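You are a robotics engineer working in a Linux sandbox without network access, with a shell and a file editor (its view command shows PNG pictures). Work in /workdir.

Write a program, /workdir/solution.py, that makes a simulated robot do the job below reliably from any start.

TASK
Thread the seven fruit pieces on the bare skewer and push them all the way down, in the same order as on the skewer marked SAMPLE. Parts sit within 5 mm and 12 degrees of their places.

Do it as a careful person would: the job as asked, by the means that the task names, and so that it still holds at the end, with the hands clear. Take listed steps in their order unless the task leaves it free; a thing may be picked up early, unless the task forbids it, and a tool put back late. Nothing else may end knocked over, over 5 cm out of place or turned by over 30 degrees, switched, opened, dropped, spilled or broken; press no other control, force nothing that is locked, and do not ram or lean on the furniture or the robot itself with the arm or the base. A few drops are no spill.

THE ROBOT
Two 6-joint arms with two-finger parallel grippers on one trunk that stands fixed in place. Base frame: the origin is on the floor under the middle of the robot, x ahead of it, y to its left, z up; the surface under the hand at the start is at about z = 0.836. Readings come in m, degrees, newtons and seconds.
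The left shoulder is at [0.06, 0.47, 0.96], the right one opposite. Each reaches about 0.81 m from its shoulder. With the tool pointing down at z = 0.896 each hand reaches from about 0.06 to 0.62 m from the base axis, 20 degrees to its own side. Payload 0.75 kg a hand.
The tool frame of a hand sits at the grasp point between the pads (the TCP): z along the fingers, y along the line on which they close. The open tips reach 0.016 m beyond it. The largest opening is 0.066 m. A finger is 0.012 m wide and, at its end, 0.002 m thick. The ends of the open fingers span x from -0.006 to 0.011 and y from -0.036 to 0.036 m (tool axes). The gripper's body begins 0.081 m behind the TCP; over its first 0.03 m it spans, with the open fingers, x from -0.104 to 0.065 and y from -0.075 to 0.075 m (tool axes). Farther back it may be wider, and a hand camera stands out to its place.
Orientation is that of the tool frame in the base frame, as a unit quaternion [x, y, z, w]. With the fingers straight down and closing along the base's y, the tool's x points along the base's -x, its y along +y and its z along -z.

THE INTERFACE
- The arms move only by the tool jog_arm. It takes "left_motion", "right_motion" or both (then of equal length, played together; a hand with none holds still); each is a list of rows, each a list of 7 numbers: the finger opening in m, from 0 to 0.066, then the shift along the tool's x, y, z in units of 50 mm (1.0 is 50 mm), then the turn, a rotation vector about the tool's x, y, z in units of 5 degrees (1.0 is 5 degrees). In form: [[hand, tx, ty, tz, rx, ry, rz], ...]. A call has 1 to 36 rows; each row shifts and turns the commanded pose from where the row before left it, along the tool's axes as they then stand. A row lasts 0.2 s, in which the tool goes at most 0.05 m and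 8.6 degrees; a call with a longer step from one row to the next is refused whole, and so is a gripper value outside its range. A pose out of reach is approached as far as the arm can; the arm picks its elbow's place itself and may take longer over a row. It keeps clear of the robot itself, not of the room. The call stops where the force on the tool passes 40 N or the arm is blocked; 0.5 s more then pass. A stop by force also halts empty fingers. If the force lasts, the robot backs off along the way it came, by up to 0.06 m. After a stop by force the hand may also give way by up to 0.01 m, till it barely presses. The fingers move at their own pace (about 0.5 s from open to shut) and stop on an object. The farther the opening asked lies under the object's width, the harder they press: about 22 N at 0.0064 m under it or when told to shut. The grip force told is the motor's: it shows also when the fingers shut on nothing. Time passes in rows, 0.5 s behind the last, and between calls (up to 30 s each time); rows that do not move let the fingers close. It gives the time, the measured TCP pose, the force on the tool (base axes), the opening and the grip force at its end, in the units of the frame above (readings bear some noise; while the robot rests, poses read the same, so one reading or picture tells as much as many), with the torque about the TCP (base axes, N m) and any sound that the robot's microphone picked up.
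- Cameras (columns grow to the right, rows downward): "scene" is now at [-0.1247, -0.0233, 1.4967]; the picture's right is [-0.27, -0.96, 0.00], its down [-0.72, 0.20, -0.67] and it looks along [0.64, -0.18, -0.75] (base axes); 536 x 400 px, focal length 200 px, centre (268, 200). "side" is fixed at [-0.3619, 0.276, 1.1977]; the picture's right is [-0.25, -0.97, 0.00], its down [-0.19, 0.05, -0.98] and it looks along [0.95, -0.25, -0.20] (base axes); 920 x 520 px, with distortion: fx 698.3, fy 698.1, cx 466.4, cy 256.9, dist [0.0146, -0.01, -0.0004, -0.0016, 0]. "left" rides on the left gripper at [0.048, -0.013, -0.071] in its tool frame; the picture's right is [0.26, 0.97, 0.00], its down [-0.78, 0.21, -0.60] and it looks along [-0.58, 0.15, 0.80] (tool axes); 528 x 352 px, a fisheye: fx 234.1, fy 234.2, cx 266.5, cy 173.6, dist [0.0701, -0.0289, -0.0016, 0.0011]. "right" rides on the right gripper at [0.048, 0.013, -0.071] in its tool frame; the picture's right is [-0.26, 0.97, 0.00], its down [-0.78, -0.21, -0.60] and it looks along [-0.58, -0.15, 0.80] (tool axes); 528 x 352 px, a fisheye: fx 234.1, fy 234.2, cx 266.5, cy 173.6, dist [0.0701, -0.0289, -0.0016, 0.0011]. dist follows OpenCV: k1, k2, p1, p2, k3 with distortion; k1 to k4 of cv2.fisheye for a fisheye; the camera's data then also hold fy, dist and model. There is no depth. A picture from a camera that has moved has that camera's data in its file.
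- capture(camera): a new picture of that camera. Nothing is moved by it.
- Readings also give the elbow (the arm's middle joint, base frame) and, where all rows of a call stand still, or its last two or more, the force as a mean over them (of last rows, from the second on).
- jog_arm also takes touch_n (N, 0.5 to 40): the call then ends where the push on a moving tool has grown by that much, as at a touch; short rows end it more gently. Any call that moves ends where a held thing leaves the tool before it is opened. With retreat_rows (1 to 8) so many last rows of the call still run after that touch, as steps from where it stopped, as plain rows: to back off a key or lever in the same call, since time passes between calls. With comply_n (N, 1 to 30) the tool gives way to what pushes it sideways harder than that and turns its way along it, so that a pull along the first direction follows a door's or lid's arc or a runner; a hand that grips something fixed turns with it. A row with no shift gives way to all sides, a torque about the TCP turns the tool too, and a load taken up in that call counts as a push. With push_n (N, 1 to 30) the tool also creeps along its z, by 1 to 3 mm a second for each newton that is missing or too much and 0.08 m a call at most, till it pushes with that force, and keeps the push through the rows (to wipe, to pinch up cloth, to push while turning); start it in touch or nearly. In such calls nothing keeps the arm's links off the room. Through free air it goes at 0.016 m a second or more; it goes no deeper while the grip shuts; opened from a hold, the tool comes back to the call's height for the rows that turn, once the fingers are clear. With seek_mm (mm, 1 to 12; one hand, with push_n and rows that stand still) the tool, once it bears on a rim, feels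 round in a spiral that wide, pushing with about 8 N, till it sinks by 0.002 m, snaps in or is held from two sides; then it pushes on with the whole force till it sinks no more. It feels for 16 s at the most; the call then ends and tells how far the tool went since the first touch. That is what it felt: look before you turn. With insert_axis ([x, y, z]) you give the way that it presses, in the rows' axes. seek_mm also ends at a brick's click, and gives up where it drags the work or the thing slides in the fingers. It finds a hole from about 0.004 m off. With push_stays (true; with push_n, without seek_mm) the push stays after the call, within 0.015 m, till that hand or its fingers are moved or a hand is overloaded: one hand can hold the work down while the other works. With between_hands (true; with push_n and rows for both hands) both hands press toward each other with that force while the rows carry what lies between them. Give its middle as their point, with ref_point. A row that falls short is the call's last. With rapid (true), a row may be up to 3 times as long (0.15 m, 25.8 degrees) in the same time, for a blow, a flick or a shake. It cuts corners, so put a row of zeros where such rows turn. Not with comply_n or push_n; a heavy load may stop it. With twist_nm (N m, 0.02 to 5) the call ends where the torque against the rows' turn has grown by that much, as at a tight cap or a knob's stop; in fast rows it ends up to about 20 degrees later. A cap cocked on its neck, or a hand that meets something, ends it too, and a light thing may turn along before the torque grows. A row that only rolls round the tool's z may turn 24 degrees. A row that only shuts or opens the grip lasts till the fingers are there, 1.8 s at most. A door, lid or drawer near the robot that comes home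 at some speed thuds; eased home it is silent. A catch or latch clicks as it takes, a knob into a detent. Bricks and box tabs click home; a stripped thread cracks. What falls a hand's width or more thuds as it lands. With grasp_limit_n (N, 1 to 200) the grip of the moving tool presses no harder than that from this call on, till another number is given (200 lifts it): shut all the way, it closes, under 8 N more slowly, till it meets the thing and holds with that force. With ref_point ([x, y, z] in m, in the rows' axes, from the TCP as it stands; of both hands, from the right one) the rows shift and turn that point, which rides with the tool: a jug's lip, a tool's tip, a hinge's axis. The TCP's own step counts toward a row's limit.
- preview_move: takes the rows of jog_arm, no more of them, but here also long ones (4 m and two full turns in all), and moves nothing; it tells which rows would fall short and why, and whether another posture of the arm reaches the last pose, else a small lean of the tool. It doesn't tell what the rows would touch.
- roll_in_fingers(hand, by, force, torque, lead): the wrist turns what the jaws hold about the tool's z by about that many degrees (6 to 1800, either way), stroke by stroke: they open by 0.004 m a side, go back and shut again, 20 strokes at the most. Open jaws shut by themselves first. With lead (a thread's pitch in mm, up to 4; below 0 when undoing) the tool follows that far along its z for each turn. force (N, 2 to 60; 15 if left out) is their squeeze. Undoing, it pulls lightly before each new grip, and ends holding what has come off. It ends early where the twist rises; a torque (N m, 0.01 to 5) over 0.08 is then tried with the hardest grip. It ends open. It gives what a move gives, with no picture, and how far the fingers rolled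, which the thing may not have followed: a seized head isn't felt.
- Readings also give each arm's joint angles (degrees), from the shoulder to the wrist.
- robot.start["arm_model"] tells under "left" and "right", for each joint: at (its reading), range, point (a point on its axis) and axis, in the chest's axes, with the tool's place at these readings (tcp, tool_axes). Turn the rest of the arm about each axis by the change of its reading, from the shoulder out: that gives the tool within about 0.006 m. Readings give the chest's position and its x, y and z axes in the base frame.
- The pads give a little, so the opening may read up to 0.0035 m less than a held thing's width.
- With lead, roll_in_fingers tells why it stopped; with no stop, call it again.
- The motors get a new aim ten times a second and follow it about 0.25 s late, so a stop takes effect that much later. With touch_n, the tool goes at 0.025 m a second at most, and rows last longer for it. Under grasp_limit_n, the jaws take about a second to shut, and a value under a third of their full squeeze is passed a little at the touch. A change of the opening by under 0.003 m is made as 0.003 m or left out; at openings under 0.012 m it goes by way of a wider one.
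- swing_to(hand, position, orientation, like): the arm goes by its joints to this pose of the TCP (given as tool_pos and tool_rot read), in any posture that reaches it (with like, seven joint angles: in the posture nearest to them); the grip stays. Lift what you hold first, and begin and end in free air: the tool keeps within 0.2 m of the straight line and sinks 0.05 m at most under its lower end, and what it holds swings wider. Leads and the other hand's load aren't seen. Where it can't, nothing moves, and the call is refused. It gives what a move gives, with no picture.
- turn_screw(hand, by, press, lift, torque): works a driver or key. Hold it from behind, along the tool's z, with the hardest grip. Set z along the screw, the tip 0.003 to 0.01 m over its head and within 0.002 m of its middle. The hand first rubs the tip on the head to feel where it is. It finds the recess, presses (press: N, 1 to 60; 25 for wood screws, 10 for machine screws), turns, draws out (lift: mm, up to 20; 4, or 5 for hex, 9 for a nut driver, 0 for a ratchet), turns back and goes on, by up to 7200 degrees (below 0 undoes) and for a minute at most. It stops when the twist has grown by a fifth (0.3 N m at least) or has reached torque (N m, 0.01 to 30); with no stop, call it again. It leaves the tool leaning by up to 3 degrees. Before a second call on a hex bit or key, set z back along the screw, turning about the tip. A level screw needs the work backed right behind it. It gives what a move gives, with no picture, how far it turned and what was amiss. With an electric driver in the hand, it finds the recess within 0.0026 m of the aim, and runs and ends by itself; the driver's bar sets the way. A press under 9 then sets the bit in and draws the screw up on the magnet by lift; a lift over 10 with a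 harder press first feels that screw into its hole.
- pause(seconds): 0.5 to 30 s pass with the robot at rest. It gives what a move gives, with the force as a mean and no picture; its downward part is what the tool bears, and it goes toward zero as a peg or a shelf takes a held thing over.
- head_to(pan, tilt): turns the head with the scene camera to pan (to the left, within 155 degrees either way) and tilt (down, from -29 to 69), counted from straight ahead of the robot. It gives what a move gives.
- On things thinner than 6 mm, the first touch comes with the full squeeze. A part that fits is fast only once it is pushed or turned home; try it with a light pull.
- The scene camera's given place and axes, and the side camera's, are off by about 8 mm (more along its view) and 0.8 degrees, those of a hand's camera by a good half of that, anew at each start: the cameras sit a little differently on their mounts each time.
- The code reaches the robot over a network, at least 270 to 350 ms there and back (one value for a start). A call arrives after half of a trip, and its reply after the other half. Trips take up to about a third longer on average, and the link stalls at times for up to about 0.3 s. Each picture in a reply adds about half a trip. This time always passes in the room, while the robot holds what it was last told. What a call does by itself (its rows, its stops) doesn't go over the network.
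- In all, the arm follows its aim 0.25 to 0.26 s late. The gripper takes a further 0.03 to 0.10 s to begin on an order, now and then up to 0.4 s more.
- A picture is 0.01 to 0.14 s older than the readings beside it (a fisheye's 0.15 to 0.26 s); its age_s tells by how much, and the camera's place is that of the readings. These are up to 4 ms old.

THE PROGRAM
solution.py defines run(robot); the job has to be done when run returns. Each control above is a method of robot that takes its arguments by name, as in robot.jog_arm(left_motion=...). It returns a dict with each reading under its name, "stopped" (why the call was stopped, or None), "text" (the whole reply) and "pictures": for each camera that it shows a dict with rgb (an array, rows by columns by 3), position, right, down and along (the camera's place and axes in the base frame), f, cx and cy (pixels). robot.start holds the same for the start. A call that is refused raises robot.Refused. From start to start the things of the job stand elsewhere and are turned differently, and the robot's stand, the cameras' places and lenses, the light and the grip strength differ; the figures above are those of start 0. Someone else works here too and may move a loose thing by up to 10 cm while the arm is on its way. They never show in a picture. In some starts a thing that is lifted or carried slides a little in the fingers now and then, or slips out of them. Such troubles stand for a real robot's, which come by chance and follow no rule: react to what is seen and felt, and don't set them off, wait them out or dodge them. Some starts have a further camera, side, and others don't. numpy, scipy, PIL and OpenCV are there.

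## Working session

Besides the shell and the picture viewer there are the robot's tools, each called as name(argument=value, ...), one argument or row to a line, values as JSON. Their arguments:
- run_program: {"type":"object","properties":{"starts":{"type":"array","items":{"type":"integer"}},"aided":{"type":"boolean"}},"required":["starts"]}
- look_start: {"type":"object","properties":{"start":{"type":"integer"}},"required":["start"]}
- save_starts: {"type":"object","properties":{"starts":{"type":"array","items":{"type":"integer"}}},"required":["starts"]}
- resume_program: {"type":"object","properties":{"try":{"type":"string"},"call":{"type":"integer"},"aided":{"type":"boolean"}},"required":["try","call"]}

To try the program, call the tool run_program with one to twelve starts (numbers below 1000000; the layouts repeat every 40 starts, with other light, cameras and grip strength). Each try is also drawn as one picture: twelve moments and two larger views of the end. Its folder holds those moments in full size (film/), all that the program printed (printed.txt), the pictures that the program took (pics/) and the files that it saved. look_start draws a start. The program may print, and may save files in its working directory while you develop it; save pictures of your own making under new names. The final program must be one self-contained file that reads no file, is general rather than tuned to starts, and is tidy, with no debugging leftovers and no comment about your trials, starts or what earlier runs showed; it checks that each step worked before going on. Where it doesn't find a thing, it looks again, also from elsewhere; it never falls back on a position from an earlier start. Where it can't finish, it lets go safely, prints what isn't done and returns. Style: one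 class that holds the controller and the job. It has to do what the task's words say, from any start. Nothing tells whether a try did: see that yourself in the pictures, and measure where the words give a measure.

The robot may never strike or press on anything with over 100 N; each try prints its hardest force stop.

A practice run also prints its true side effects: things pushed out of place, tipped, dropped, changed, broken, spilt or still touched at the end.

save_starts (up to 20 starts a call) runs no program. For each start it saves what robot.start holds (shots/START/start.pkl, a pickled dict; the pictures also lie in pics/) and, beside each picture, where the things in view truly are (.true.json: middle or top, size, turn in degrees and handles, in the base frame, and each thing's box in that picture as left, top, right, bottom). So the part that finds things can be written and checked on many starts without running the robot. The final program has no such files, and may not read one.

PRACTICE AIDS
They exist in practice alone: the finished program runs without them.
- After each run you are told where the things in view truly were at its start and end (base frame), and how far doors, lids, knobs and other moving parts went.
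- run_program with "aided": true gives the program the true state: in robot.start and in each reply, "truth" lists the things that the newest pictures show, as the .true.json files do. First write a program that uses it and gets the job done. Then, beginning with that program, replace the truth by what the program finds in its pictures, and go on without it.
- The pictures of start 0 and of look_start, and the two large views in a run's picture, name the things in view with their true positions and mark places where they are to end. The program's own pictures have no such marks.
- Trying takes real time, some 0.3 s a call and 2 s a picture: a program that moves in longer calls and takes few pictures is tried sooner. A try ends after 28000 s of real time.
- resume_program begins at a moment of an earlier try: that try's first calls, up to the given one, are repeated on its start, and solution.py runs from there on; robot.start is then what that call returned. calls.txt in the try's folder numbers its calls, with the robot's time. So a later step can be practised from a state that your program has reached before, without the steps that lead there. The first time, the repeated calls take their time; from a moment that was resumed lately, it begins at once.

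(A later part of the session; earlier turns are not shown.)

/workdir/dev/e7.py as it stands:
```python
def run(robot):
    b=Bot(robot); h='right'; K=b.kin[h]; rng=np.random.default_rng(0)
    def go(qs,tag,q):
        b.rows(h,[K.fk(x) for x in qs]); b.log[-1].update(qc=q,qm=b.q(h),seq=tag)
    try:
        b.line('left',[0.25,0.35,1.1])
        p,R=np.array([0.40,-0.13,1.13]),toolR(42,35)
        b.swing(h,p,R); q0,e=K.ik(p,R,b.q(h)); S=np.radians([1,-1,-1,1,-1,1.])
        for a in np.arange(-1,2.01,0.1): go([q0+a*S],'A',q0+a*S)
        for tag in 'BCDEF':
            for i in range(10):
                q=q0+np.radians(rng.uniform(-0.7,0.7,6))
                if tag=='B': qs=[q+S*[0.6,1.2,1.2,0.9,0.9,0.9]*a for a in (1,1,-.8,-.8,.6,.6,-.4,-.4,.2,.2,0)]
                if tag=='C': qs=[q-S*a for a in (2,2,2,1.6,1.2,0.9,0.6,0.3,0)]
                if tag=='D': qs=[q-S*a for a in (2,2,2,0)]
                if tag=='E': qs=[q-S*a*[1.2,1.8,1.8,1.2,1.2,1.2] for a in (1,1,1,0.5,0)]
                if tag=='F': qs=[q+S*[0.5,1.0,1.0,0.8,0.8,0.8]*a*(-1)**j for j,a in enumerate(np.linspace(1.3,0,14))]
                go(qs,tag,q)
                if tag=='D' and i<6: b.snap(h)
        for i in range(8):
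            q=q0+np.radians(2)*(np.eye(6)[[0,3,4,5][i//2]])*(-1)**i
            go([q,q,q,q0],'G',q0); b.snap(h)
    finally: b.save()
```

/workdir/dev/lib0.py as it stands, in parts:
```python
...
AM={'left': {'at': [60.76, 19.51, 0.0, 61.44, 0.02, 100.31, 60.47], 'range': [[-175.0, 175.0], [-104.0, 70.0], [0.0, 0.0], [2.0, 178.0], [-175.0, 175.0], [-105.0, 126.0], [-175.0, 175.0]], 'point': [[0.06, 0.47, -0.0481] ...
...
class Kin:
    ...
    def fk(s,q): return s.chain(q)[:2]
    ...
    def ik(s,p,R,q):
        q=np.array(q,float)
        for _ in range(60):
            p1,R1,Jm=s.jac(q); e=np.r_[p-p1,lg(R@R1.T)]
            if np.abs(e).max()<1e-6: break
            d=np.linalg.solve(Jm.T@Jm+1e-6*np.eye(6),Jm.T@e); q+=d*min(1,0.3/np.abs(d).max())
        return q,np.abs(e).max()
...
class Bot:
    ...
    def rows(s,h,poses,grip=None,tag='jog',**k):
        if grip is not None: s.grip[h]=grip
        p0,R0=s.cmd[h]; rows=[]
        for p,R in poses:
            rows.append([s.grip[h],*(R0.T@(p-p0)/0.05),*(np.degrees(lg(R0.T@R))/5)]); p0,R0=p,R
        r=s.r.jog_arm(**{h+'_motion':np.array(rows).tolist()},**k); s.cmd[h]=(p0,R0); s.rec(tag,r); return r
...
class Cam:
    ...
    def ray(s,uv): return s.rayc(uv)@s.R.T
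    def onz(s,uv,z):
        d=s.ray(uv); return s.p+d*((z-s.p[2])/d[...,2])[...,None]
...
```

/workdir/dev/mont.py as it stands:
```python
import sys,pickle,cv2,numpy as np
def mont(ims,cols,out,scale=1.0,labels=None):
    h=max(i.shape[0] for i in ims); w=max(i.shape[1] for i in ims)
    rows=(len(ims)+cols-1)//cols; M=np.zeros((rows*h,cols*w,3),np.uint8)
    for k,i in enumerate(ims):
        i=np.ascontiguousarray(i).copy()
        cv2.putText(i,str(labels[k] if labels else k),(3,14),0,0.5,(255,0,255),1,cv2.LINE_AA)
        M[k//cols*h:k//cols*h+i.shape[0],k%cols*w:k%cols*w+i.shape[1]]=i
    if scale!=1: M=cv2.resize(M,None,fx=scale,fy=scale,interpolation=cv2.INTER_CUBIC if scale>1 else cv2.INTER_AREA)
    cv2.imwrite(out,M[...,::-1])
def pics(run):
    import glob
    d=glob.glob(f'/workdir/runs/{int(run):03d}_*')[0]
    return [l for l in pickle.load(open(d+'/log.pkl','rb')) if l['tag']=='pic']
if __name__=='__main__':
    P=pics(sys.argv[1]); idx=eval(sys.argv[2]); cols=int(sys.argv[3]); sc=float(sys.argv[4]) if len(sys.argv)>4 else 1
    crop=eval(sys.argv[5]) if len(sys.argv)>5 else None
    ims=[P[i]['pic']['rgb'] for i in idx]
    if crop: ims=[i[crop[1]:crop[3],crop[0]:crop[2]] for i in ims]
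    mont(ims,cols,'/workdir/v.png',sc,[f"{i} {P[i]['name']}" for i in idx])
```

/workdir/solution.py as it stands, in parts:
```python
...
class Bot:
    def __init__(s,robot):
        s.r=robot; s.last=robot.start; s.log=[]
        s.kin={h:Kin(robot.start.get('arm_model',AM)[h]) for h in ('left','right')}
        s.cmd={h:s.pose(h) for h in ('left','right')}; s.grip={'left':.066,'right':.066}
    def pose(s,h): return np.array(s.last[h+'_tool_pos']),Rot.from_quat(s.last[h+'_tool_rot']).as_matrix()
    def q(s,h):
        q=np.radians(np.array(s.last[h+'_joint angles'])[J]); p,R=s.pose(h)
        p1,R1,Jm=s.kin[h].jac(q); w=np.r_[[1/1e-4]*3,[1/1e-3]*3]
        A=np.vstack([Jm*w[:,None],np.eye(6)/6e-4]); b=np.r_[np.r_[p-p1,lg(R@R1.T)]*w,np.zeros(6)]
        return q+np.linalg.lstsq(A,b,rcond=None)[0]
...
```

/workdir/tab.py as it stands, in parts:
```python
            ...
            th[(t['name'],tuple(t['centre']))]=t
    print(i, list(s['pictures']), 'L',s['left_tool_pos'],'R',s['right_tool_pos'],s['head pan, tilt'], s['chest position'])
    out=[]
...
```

```bash
cd /workdir/dev; python3 - <<'E'
s=open('e7.py').read()
s=s.replace("b.rows(h,[K.fk(x) for x in qs]);","qs=[(K.ik(*b.cmd[h],q)[0]+qs[0])/2]+list(qs); b.rows(h,[K.fk(x) for x in qs]);")
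s=s.replace("        for a in np.arange(-1,2.01,0.1): go([q0+a*S],'A',q0+a*S)\n","")
s=s.replace("(2,2,2,0)","(1.8,1.8,1.8,0)").replace("np.linspace(1.3,0,14)","np.linspace(1.0,0,14)")
open('e7.py','w').write(s)
E
cat lib0.py e7.py > ../solution.py
cat > an7.py <<'E'
import pickle,glob,sys
from lib0 import *
np.set_printoptions(precision=2,suppress=True,linewidth=200)
L=pickle.load(open(glob.glob('../runs/013*/log.pkl')[0],'rb'))
K=Kin(AM['right'])
for t in 'BCDEF':
    E=np.array([np.degrees(l['qc']-l['qm']) for l in L if l.get('seq')==t]); P=np.array([(K.fk(l['qc'])[0]-l['r']['right_tool_pos'])*1e3 for l in L if l.get('seq')==t])
    print(t,E.mean(0),E.std(0),P.std(0))
P=[l for l in L if l['tag']=='pic']
def g(l): return cv2.cvtColor(l['pic']['rgb'],cv2.COLOR_RGB2GRAY)
c0=Cam(P[0]['pic']); pts=cv2.goodFeaturesToTrack(g(P[0]),300,0.02,6,mask=(cv2.erode((g(P[0])>70).astype(np.uint8),np.ones((13,13)))))
X=c0.onz(pts[:,0],0.85); ok=(np.linalg.norm(X-c0.p,axis=1)<0.55)&(c0.ray(pts[:,0])[:,2]<0)&(X[:,0]<0.6); pts=pts[ok];X=X[ok]; print(len(X))
for l in P[1:]:
    c=Cam(l['pic']); n,s,_=cv2.calcOpticalFlowPyrLK(g(P[0]),g(l),pts,None,winSize=(11,11))
    a=c.ray(n[:,0]); bb=X-c.p; bb/=np.linalg.norm(bb,axis=1)[:,None]; w=np.ones(len(a))
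    for _ in range(5):
        r,_=Rot.align_vectors(bb,a,w); e=np.linalg.norm(r.apply(a)-bb,axis=1); w=1/(1+(e/0.002)**2)
    print(np.degrees(r.as_rotvec()),round(np.median(e)*234,2))
E
```

```text
(no output)
```

run_program(
  starts=[5],
  aided=true,
)

```text
start 5: the program ran to its end; ended at 163 s after 74 calls; force stops 0; side effects: none; picture: runs/013_start5/film.png
truly, at the start (base frame, m): pineapple half with the bare skewer middle [0.44, -0.13, 0.955], turned -90.0 degrees; pineapple wedge middle [0.325, -0.025, 0.852], turned 137.0 degrees; watermelon cube middle [0.402, 0.211, 0.85], turned 95.0 degrees; banana slice middle [0.439, -0.007, 0.858], turned 122.0 degrees; pineapple wedge middle [0.346, -0.123, 0.85], turned 80.0 degrees; honeydew cube middle [0.377, 0.047, 0.858], turned 149.0 degrees; watermelon cube middle [0.46, 0.168, 0.858], turned -6.0 degrees; pineapple wedge middle [0.317, 0.184, 0.85], turned -141.0 degrees; sample fruit skewer middle [0.418, -0.334, 0.955], turned -93.0 degrees; small white fruit board middle [0.43, 0.075, 0.844], turned -90.0 degrees; measuring jug middle [0.645, -0.115, 0.913], turned -110.0 degrees; kitchen scale tare button middle [0.574, -0.365, 0.859], slid to -0.0 (shut 0.0, open 0.002); ice lolly mould middle [0.617, 0.155, 0.888], turned -90.0 degrees; lolly stick middle [0.624, -0.002, 0.844], turned -89.0 degrees; ice lolly mould middle [0.617, 0.215, 0.888], turned -90.0 degrees; lolly stick middle [0.627, 0.013, 0.844], turned -91.0 degrees
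truly, at the end (base frame, m): pineapple half with the bare skewer middle [0.477, -0.146, 0.955], turned -91.0 degrees; pineapple wedge middle [0.325, -0.025, 0.852], turned 137.0 degrees; watermelon cube middle [0.402, 0.211, 0.85], turned 95.0 degrees; banana slice middle [0.439, -0.007, 0.858], turned 122.0 degrees; pineapple wedge middle [0.346, -0.123, 0.85], turned 80.0 degrees; honeydew cube middle [0.377, 0.047, 0.858], turned 149.0 degrees; watermelon cube middle [0.46, 0.168, 0.858], turned -6.0 degrees; pineapple wedge middle [0.317, 0.184, 0.85], turned -141.0 degrees; sample fruit skewer middle [0.418, -0.334, 0.955], turned -93.0 degrees; measuring jug middle [0.645, -0.115, 0.913], turned -110.0 degrees; small white fruit board middle [0.43, 0.075, 0.844], turned -90.0 degrees; lolly stick middle [0.624, -0.002, 0.844], turned -89.0 degrees; lolly stick middle [0.627, 0.013, 0.844], turned -91.0 degrees; lolly stick middle [0.624, 0.027, 0.844], turned -89.0 degrees; small dish middle [0.625, 0.035, 0.845], turned -90.0 degrees; kitchen scale tare button middle [0.574, -0.365, 0.859], slid to -0.0 (shut 0.0, open 0.002)
truly, parts that move: kitchen scale tare button slides from 0 (shut) to 2 (open) mm: -0 at the start, -0 to -0 on the way, -0 at the end
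```

```bash
cd /workdir/dev; python3 an7.py; which gcc cc g++ clang
```

```text
B [-0.03 -0.88 -0.58 -0.1  -0.16 -0.05] [0.04 0.15 0.23 0.11 0.13 0.09] [0.48 0.53 1.39]
C [ 0.2  -1.47 -0.93  0.18 -0.34  0.19] [0.09 0.15 0.24 0.14 0.18 0.15] [0.59 0.47 0.64]
D [ 0.16 -1.4  -1.03  0.19 -0.51  0.29] [0.08 0.13 0.18 0.18 0.17 0.13] [0.35 0.41 0.64]
E [ 0.26 -1.41 -1.02  0.09 -0.43  0.32] [0.08 0.09 0.19 0.16 0.15 0.14] [0.46 0.44 0.67]
F [-0.08 -0.72 -0.6  -0.01 -0.28 -0.05] [0.05 0.06 0.12 0.15 0.17 0.11] [0.76 0.61 1.2 ]
85
[-0.08  0.    0.14] 3.22
[ 0.   -0.06  0.14] 1.81
[ 0.07 -0.02 -0.01] 0.34
[0.04 0.02 0.22] 0.79
[-0.14 -0.17  0.16] 2.86
[ 0.14 -0.12  0.1 ] 0.55
[ 0.06 -0.15  0.1 ] 0.66
[ 0.08 -0.14  0.11] 0.63
[-0.09 -0.3   0.11] 4.51
[ 0.11 -0.14  0.11] 0.4
[ 0.07 -0.18  0.12] 0.8
[ 0.08 -0.15  0.11] 1.06
[ 0.08 -0.16  0.09] 0.5which: no gcc in (/usr/local/sbin:/usr/local/bin:/usr/sbin:/usr/bin:/sbin:/bin)
which: no cc in (/usr/local/sbin:/usr/local/bin:/usr/sbin:/usr/bin:/sbin:/bin)
which: no g++ in (/usr/local/sbin:/usr/local/bin:/usr/sbin:/usr/bin:/sbin:/bin)
which: no clang in (/usr/local/sbin:/usr/local/bin:/usr/sbin:/usr/bin:/sbin:/bin)
```

```bash
cd /workdir/dev; python3 - <<'E'
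from mont import *
from lib0 import *
P=pics(6); Q=pics(8)
def gam(i): return (255*(i/255.)**0.5).astype(np.uint8)
s=pickle.load(open('../shots/3/start.pkl','rb'))
ims=[gam(P[i]['pic']['rgb'])[80:352,110:470] for i in (14,16,17)]+[gam(s['pictures']['right']['rgb'])[80:352,110:470]]
mont(ims,2,'/workdir/v.png',2.5)
for i in range(0,40,4):
    s=pickle.load(open(f'../shots/{i}/start.pkl','rb')); p=s['pictures']['right']; print(i,p['f'],p['cx'],p['cy'],p['dist'],p['rgb'].shape,s['pictures']['left']['f'],s['pictures']['scene']['f'])
E
```

```text
0 234.1 266.5 173.6 [ 0.0701 -0.0289 -0.0016  0.0011] (352, 528, 3) 234.1 200.4
4 234.1 266.5 173.6 [ 0.0701 -0.0289 -0.0016  0.0011] (352, 528, 3) 234.1 210.0
8 234.1 266.5 173.6 [ 0.0701 -0.0289 -0.0016  0.0011] (352, 528, 3) 234.1 200.0
12 234.1 266.5 173.6 [ 0.0701 -0.0289 -0.0016  0.0011] (352, 528, 3) 234.1 214.3
16 234.1 266.5 173.6 [ 0.0701 -0.0289 -0.0016  0.0011] (352, 528, 3) 234.1 228.5
20 234.1 266.5 173.6 [ 0.0701 -0.0289 -0.0016  0.0011] (352, 528, 3) 234.1 230.3
24 234.1 266.5 173.6 [ 0.0701 -0.0289 -0.0016  0.0011] (352, 528, 3) 234.1 228.5
28 234.1 266.5 173.6 [ 0.0701 -0.0289 -0.0016  0.0011] (352, 528, 3) 234.1 274.9
32 234.1 266.5 173.6 [ 0.0701 -0.0289 -0.0016  0.0011] (352, 528, 3) 234.1 242.9
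36 234.1 266.5 173.6 [ 0.0701 -0.0289 -0.0016  0.0011] (352, 528, 3) 234.1 238.2
```

View /workdir/v.png

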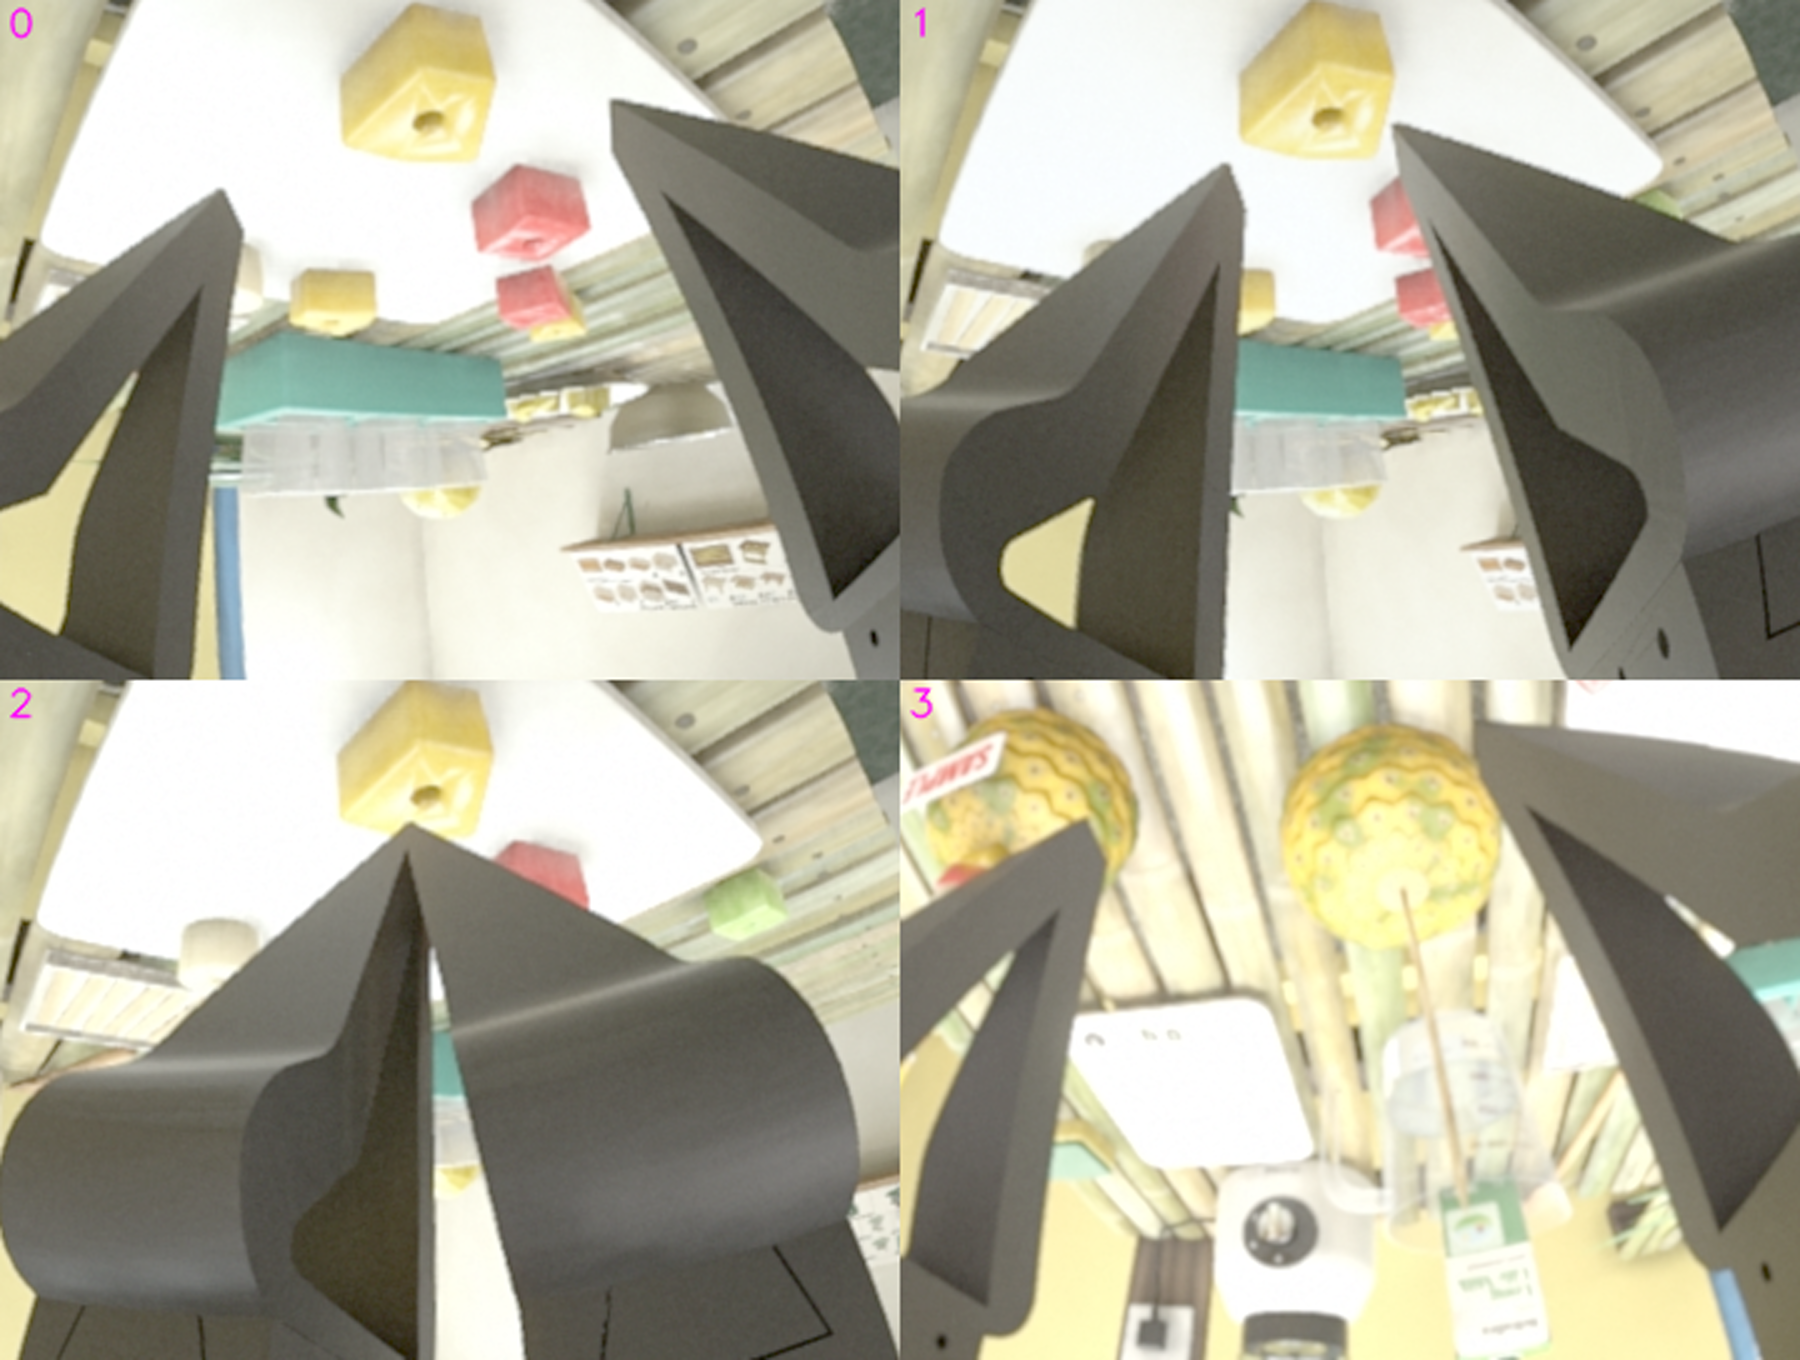

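```bash
cd /workdir/dev; cat > p0_head.py <<'E'
"""Threads seven fruit pieces on the bare skewer, in the order of the sample.

The right hand threads. The left hand passes on pieces that the right one cannot take as they lie,
and its camera watches the skewer's tip from the side. The arms' readings are only good to a
centimetre, so whatever has to be exact is measured in the pictures, relative to the fingers.
"""
from types import SimpleNamespace as Record

import cv2
import numpy as np
from scipy.spatial.transform import Rotation

UP = np.array([0.0, 0.0, 1.0])
HANDS = ("left", "right")

# Heights and sizes, in metres.
TABLE_Z = 0.840
BOARD_Z = 0.848
DOME_RADIUS = 0.061
DOME_TOP_Z = 0.905
TIP_Z = 1.070
THICKNESS = 0.019
WIDE_OPEN = 0.066

# Joints, from the waist to the wrist's roll.
JOINTS = [0, 1, 3, 4, 5, 6]
MIRROR = {"left": np.array([-1, 1, 1, -1, 1, -1]), "right": np.ones(6)}
FRICTION_PLAY = np.radians([0.22, 0.15, 0.25, 0.15, 0.15, 0.2])
E
cat > p1_motion.py <<'E'


class FruitSkewering:
    """The controller and the job."""

    class Setback(Exception):
        """A step did not work out; the job looks again and goes on from what it finds."""

    def __init__(self, robot):
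        self.robot = robot
        self.state = robot.start
        self.arm = {hand: self.describe_arm(hand) for hand in HANDS}
        self.pieces = []
        self.skewer = None
        self.sample = None
        self.board = None
        self.threaded = 0

    # ------------------------------------------------------------------ kinematics

    @staticmethod
    def spin(axis, angle):
        """Rotation matrices about a coordinate axis (0, 1 or 2), for any array of angles."""
        angle = np.asarray(angle, float)
        i, j = (axis + 1) % 3, (axis + 2) % 3
        turn = np.zeros(angle.shape + (3, 3))
        turn[..., axis, axis] = 1
        turn[..., i, i] = turn[..., j, j] = np.cos(angle)
        turn[..., j, i] = np.sin(angle)
        turn[..., i, j] = -np.sin(angle)
        return turn

    @staticmethod
    def unit(v):
        return v / (np.linalg.norm(v, axis=-1, keepdims=True) + 1e-12)

    def tool_axes(self, heading, lean):
        """The tool pointing down, leant by `lean` toward the compass direction `heading`."""
        return self.spin(2, heading) @ self.spin(1, np.pi - lean)

    def describe_arm(self, hand):
        model = self.state["arm_model"][hand]
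        points = np.array(model["point"])[JOINTS]
        upper = points[2] - points[1]
        arm = Record(shoulder=points[1] + self.state["chest position"],
                     upper=np.linalg.norm(upper),
                     crook=np.arctan2(np.hypot(*upper[:2]), upper[2]) - np.radians(model["at"][1]),
                     fore=np.linalg.norm(points[4] - points[2]),
                     hand=np.linalg.norm(model["tcp"] - points[4]),
                     limits=np.radians(np.array(model["range"])[JOINTS]),
                     grip=WIDE_OPEN, width=WIDE_OPEN, way=np.ones(6), trim=np.zeros((2, 6)),
                     aim=None, goal=None, in_step=False, eye_shift=np.zeros(3), eye_turn=np.eye(3))
        return arm

    def links(self, hand, q):
        """Elbow, wrist, TCP and tool axes for any array of joint angles."""
        arm, q = self.arm[hand], np.asarray(q)
        waist = self.spin(2, q[..., 0])
        elbow = arm.shoulder + arm.upper * (waist @ self.spin(1, q[..., 1] + arm.crook))[..., 2]
        fore = waist @ self.spin(1, q[..., 1] + q[..., 2])
        wrist = elbow + arm.fore * fore[..., 2]
        axes = fore @ self.spin(2, q[..., 3]) @ self.spin(1, q[..., 4]) @ self.spin(2, q[..., 5])
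        return elbow, wrist, wrist + arm.hand * axes[..., 2], axes

    def solve(self, hand, tcp, axes, near=None):
        """Elbow-up joint angles for any array of poses; NaN where a pose is out of reach."""
        arm = self.arm[hand]
        reach = np.asarray(tcp) - arm.hand * axes[..., 2] - arm.shoulder
        span = np.linalg.norm(reach, axis=-1)
        span = np.where((span < 0.985 * (arm.upper + arm.fore)) & (span > 0.15), span, np.nan)
        bend = np.arccos((span ** 2 - arm.upper ** 2 - arm.fore ** 2) / (2 * arm.upper * arm.fore))
        raised = np.arctan2(arm.fore * np.sin(bend), arm.upper + arm.fore * np.cos(bend))
        upper = np.arctan2(np.hypot(reach[..., 0], reach[..., 1]), reach[..., 2]) - raised
        waist = np.arctan2(reach[..., 1], reach[..., 0])
        rest = np.swapaxes(self.spin(2, waist) @ self.spin(1, upper + bend), -1, -2) @ axes
        roll = np.arctan2(rest[..., 1, 2], rest[..., 0, 2])
        wanted = 0.0 if near is None else near[3]
        roll = np.where(np.hypot(rest[..., 0, 2], rest[..., 1, 2]) < 1e-3, wanted, roll)
        roll = wanted + (roll - wanted + np.pi / 2) % np.pi - np.pi / 2
        rest = self.spin(2, -roll) @ rest
        q = np.stack([waist, upper - arm.crook, bend + arm.crook, roll,
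                      np.arctan2(rest[..., 0, 2], rest[..., 2, 2]),
                      np.arctan2(rest[..., 1, 0], rest[..., 1, 1])], -1)
        inside = (q > arm.limits[:, 0] + 0.08) & (q < arm.limits[:, 1] - 0.08)
        return np.where(inside.all(-1, keepdims=True), q, np.nan)

    def pose(self, hand):
        return (np.array(self.state[hand + "_tool_pos"]),
                Rotation.from_quat(self.state[hand + "_tool_rot"]).as_matrix())

    def joints(self, hand):
        """The joint readings, sharpened by the finer reading of the tool's place."""
        q = np.radians(np.array(self.state[hand + "_joint angles"])[JOINTS]) * MIRROR[hand]
        tcp = self.links(hand, q + 1e-4 * np.vstack([np.zeros(6), np.eye(6)]))[2]
        slope = (tcp[1:] - tcp[0]).T / 1e-4
        return q + np.linalg.pinv(slope) @ (self.pose(hand)[0] - tcp[0])

    def heading_to(self, hand, point):
        away = point[:2] - self.arm[hand].shoulder[:2]
        return np.arctan2(away[1], away[0])
E
cat > build.py <<'E'
import sys
parts=sys.argv[1:]
open('/workdir/solution.py','w').write(''.join(open('/workdir/dev/'+p).read() for p in parts))
E
python3 - <<'E'
import pickle,glob,types
exec(open('p0_head.py').read()+open('p1_motion.py').read())
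np.set_printoptions(precision=3,suppress=True,linewidth=200)
s=pickle.load(open('../shots/0/start.pkl','rb')); F=FruitSkewering(types.SimpleNamespace(start=s))
print(F.arm['left'])
err=[];D=[]
for run in (5,6,7,8,11,13):
  L=pickle.load(open(glob.glob(f'../runs/{run:03d}*/log.pkl')[0],'rb'))
  for l in L:
    if 'left_tool_pos' not in l['r']: continue
    F.state=l['r']
    for h in HANDS:
        q=np.radians(np.array(F.state[h+'_joint angles'])[JOINTS])*MIRROR[h]; p,R=F.pose(h); e=F.links(h,q)
        q2=F.solve(h,p,R,q)
        err.append([*(e[2]-p)*1e3,np.degrees(Rotation.from_matrix(R.T@e[3]).magnitude()),np.degrees(np.abs(q2-q)[:3].max())])
    if run==11 and l['tag']=='jog': print(l['r']['right_joint angles'],np.degrees(F.solve('right',*l['cmd']['right'],F.joints('right'))-F.joints('right')).round(1))
print(np.nanmean(err,0),np.nanmax(np.abs(err),0))
E
```

```text
namespace(shoulder=array([0.06, 0.47, 0.96]), upper=np.float64(0.3058480995527028), crook=np.float64(0.1958412209718372), fore=np.float64(0.3000285486416251), hand=np.float64(0.19974719021803533), limits=array([[-3.054,  3.054],
       [-1.815,  1.222],
       [ 0.035,  3.107],
       [-3.054,  3.054],
       [-1.833,  2.199],
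       [-3.054,  3.054]]), grip=0.066, width=0.066, way=array([1., 1., 1., 1., 1., 1.]), trim=array([[0., 0., 0., 0., 0., 0.],
       [0., 0., 0., 0., 0., 0.]]), aim=None, goal=None, in_step=False, eye_shift=array([0., 0., 0.]), eye_turn=array([[1., 0., 0.],
       [0., 1., 0.],
       [0., 0., 1.]]))
[28.4, 2.8, 0.0, 99.6, 5.5, 43.1, -9.2] [ 0.  -1.1 -1.6 -0.   0.8  0.1]
[27.6, -5.7, 0.0, 116.8, 40.2, 10.9, -43.8] [-0.4 -1.3  0.1 -0.8 -0.1  1.2]
[27.2, -6.4, 0.0, 117.7, 43.6, 10.1, -46.5] [-0.3 -1.1 -0.2 -1.9  0.3  1.7]
[27.2, -6.4, 0.0, 118.0, 46.8, 9.8, -50.4] [-0.2 -1.1 -0.4 -4.5  0.4  4.8]
[26.7, -6.6, 0.0, 118.1, 46.0, 9.9, -49.5] [ 0.2 -1.  -0.5 -3.7  0.2  3.9]
[26.8, -6.6, 0.0, 119.1, 55.0, 8.3, -58.4] [ 0.1 -0.3 -0.3 -4.   0.4  3.9]
[26.8, -6.3, 0.0, 120.0, 68.1, 7.3, -71.6] [ 0.1  0.2  0.1 -5.4  0.4  5.4]
[26.7, -5.7, 0.0, 121.2, 85.4, 6.9, -89.2] [ 0.3  0.5  0.  -7.9  0.1  8. ]
[26.7, -4.6, 0.0, 122.1, 101.3, 7.0, -105.0] [ 0.3  0.2  0.2 -7.  -0.2  6.9]
[26.6, -3.9, 0.0, 123.2, 115.5, 7.7, -119.4] [ 0.3  0.5  0.2 -5.  -0.4  5. ]
[26.6, -2.8, 0.0, 124.3, 127.5, 9.0, -131.5] [ 0.4  0.5  0.1 -3.6 -0.8  3.6]
[26.6, -1.6, 0.0, 125.1, 136.9, 10.4, -141.1] [ 0.3  0.4  0.3 -2.7 -0.9  2.8]
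[26.6, -0.4, 0.0, 126.1, 143.1, 12.1, -147.3] [ 0.4  0.4  0.2 -1.3 -1.1  1.2]
[26.6, 0.8, 0.0, 126.9, 148.4, 13.8, -152.8] [ 0.3  0.5  0.2 -0.9 -1.1  0.9]
[26.6, 2.2, 0.0, 127.6, 153.0, 15.8, -157.4] [ 0.3  0.4  0.2 -1.2 -1.3  1.1]
[26.6, 3.7, 0.0, 128.3, 155.7, 17.7, -160.3] [ 0.3  0.3  0.2 -0.5 -1.3  0.5]
[26.6, 5.2, 0.0, 128.9, 158.3, 19.7, -163.1] [ 0.3  0.2  0.2 -0.5 -1.4  0.5]
[26.7, 6.6, 0.0, 129.5, 160.1, 21.5, -165.0] [ 0.3  0.4  0.1 -0.1 -1.3  0.2]
[26.7, 8.3, 0.0, 130.0, 162.1, 23.5, -167.0] [ 0.3  0.3  0.1 -0.4 -1.3  0.3]
[26.6, 9.4, 0.0, 130.1, 163.7, 25.9, -168.6] [ 0.3  0.8  0.5 -0.5 -1.8  0.3]
[26.8, 6.8, 0.0, 130.3, 158.9, 19.4, -163.8] [ 0.2 -1.4 -1.2 -1.1 -1.1  1.2]
[ 0.06  -0.024  0.093  0.113  0.09 ] [0.676 0.691 0.832 0.265 0.335]
```

```bash
cd /workdir; ls; ls dev runs; cat dev/p0_head.py; cat dev/p1_motion.py
```

```text
dev
m_sample.png
m_side0.png
m_side1.png
pics
runs
shots
solution.py
start0
tab.py
tab2.py
v.png
z1.png
dev:
an7.py
build.py
e1.py
e2.py
e3.py
e4.py
e5.py
e6.py
e7.py
lib0.py
mont.py
p0_head.py
p1_motion.py

runs:
002_start1
004_start0
005_start0
006_start0
007_start0
008_start0
009_start0
010_start0
011_start0
012_start5
013_start5
"""Threads seven fruit pieces on the bare skewer, in the order of the sample.

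The right hand threads. The left hand passes on pieces that the right one cannot take as they lie,
and its camera watches the skewer's tip from the side. The arms' readings are only good to a
centimetre, so whatever has to be exact is measured in the pictures, relative to the fingers.
"""
from types import SimpleNamespace as Record

import cv2
import numpy as np
from scipy.spatial.transform import Rotation

UP = np.array([0.0, 0.0, 1.0])
HANDS = ("left", "right")

# Heights and sizes, in metres.
TABLE_Z = 0.840
BOARD_Z = 0.848
DOME_RADIUS = 0.061
DOME_TOP_Z = 0.905
TIP_Z = 1.070
THICKNESS = 0.019
WIDE_OPEN = 0.066

# Joints, from the waist to the wrist's roll.
JOINTS = [0, 1, 3, 4, 5, 6]
MIRROR = {"left": np.array([-1, 1, 1, -1, 1, -1]), "right": np.ones(6)}
FRICTION_PLAY = np.radians([0.22, 0.15, 0.25, 0.15, 0.15, 0.2])


class FruitSkewering:
    """The controller and the job."""

    class Setback(Exception):
        """A step did not work out; the job looks again and goes on from what it finds."""

    def __init__(self, robot):
        self.robot = robot
        self.state = robot.start
        self.arm = {hand: self.describe_arm(hand) for hand in HANDS}
        self.pieces = []
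        self.skewer = None
        self.sample = None
        self.board = None
        self.threaded = 0

    # ------------------------------------------------------------------ kinematics

    @staticmethod
    def spin(axis, angle):
        """Rotation matrices about a coordinate axis (0, 1 or 2), for any array of angles."""
        angle = np.asarray(angle, float)
        i, j = (axis + 1) % 3, (axis + 2) % 3
        turn = np.zeros(angle.shape + (3, 3))
        turn[..., axis, axis] = 1
        turn[..., i, i] = turn[..., j, j] = np.cos(angle)
        turn[..., j, i] = np.sin(angle)
        turn[..., i, j] = -np.sin(angle)
        return turn

    @staticmethod
    def unit(v):
        return v / (np.linalg.norm(v, axis=-1, keepdims=True) + 1e-12)

    def tool_axes(self, heading, lean):
        """The tool pointing down, leant by `lean` toward the compass direction `heading`."""
        return self.spin(2, heading) @ self.spin(1, np.pi - lean)

    def describe_arm(self, hand):
        model = self.state["arm_model"][hand]
        points = np.array(model["point"])[JOINTS]
        upper = points[2] - points[1]
        arm = Record(shoulder=points[1] + self.state["chest position"],
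                     upper=np.linalg.norm(upper),
                     crook=np.arctan2(np.hypot(*upper[:2]), upper[2]) - np.radians(model["at"][1]),
                     fore=np.linalg.norm(points[4] - points[2]),
                     hand=np.linalg.norm(model["tcp"] - points[4]),
                     limits=np.radians(np.array(model["range"])[JOINTS]),
                     grip=WIDE_OPEN, width=WIDE_OPEN, way=np.ones(6), trim=np.zeros((2, 6)),
                     aim=None, goal=None, in_step=False, eye_shift=np.zeros(3), eye_turn=np.eye(3))
        return arm

    def links(self, hand, q):
        """Elbow, wrist, TCP and tool axes for any array of joint angles."""
        arm, q = self.arm[hand], np.asarray(q)
        waist = self.spin(2, q[..., 0])
        elbow = arm.shoulder + arm.upper * (waist @ self.spin(1, q[..., 1] + arm.crook))[..., 2]
        fore = waist @ self.spin(1, q[..., 1] + q[..., 2])
        wrist = elbow + arm.fore * fore[..., 2]
        axes = fore @ self.spin(2, q[..., 3]) @ self.spin(1, q[..., 4]) @ self.spin(2, q[..., 5])
        return elbow, wrist, wrist + arm.hand * axes[..., 2], axes

    def solve(self, hand, tcp, axes, near=None):
        """Elbow-up joint angles for any array of poses; NaN where a pose is out of reach."""
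        arm = self.arm[hand]
        reach = np.asarray(tcp) - arm.hand * axes[..., 2] - arm.shoulder
        span = np.linalg.norm(reach, axis=-1)
        span = np.where((span < 0.985 * (arm.upper + arm.fore)) & (span > 0.15), span, np.nan)
        bend = np.arccos((span ** 2 - arm.upper ** 2 - arm.fore ** 2) / (2 * arm.upper * arm.fore))
        raised = np.arctan2(arm.fore * np.sin(bend), arm.upper + arm.fore * np.cos(bend))
        upper = np.arctan2(np.hypot(reach[..., 0], reach[..., 1]), reach[..., 2]) - raised
        waist = np.arctan2(reach[..., 1], reach[..., 0])
        rest = np.swapaxes(self.spin(2, waist) @ self.spin(1, upper + bend), -1, -2) @ axes
        roll = np.arctan2(rest[..., 1, 2], rest[..., 0, 2])
        wanted = 0.0 if near is None else near[3]
        roll = np.where(np.hypot(rest[..., 0, 2], rest[..., 1, 2]) < 1e-3, wanted, roll)
        roll = wanted + (roll - wanted + np.pi / 2) % np.pi - np.pi / 2
        rest = self.spin(2, -roll) @ rest
        q = np.stack([waist, upper - arm.crook, bend + arm.crook, roll,
                      np.arctan2(rest[..., 0, 2], rest[..., 2, 2]),
                      np.arctan2(rest[..., 1, 0], rest[..., 1, 1])], -1)
        inside = (q > arm.limits[:, 0] + 0.08) & (q < arm.limits[:, 1] - 0.08)
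        return np.where(inside.all(-1, keepdims=True), q, np.nan)

    def pose(self, hand):
        return (np.array(self.state[hand + "_tool_pos"]),
                Rotation.from_quat(self.state[hand + "_tool_rot"]).as_matrix())

    def joints(self, hand):
        """The joint readings, sharpened by the finer reading of the tool's place."""
        q = np.radians(np.array(self.state[hand + "_joint angles"])[JOINTS]) * MIRROR[hand]
        tcp = self.links(hand, q + 1e-4 * np.vstack([np.zeros(6), np.eye(6)]))[2]
        slope = (tcp[1:] - tcp[0]).T / 1e-4
        return q + np.linalg.pinv(slope) @ (self.pose(hand)[0] - tcp[0])

    def heading_to(self, hand, point):
        away = point[:2] - self.arm[hand].shoulder[:2]
        return np.arctan2(away[1], away[0])
```

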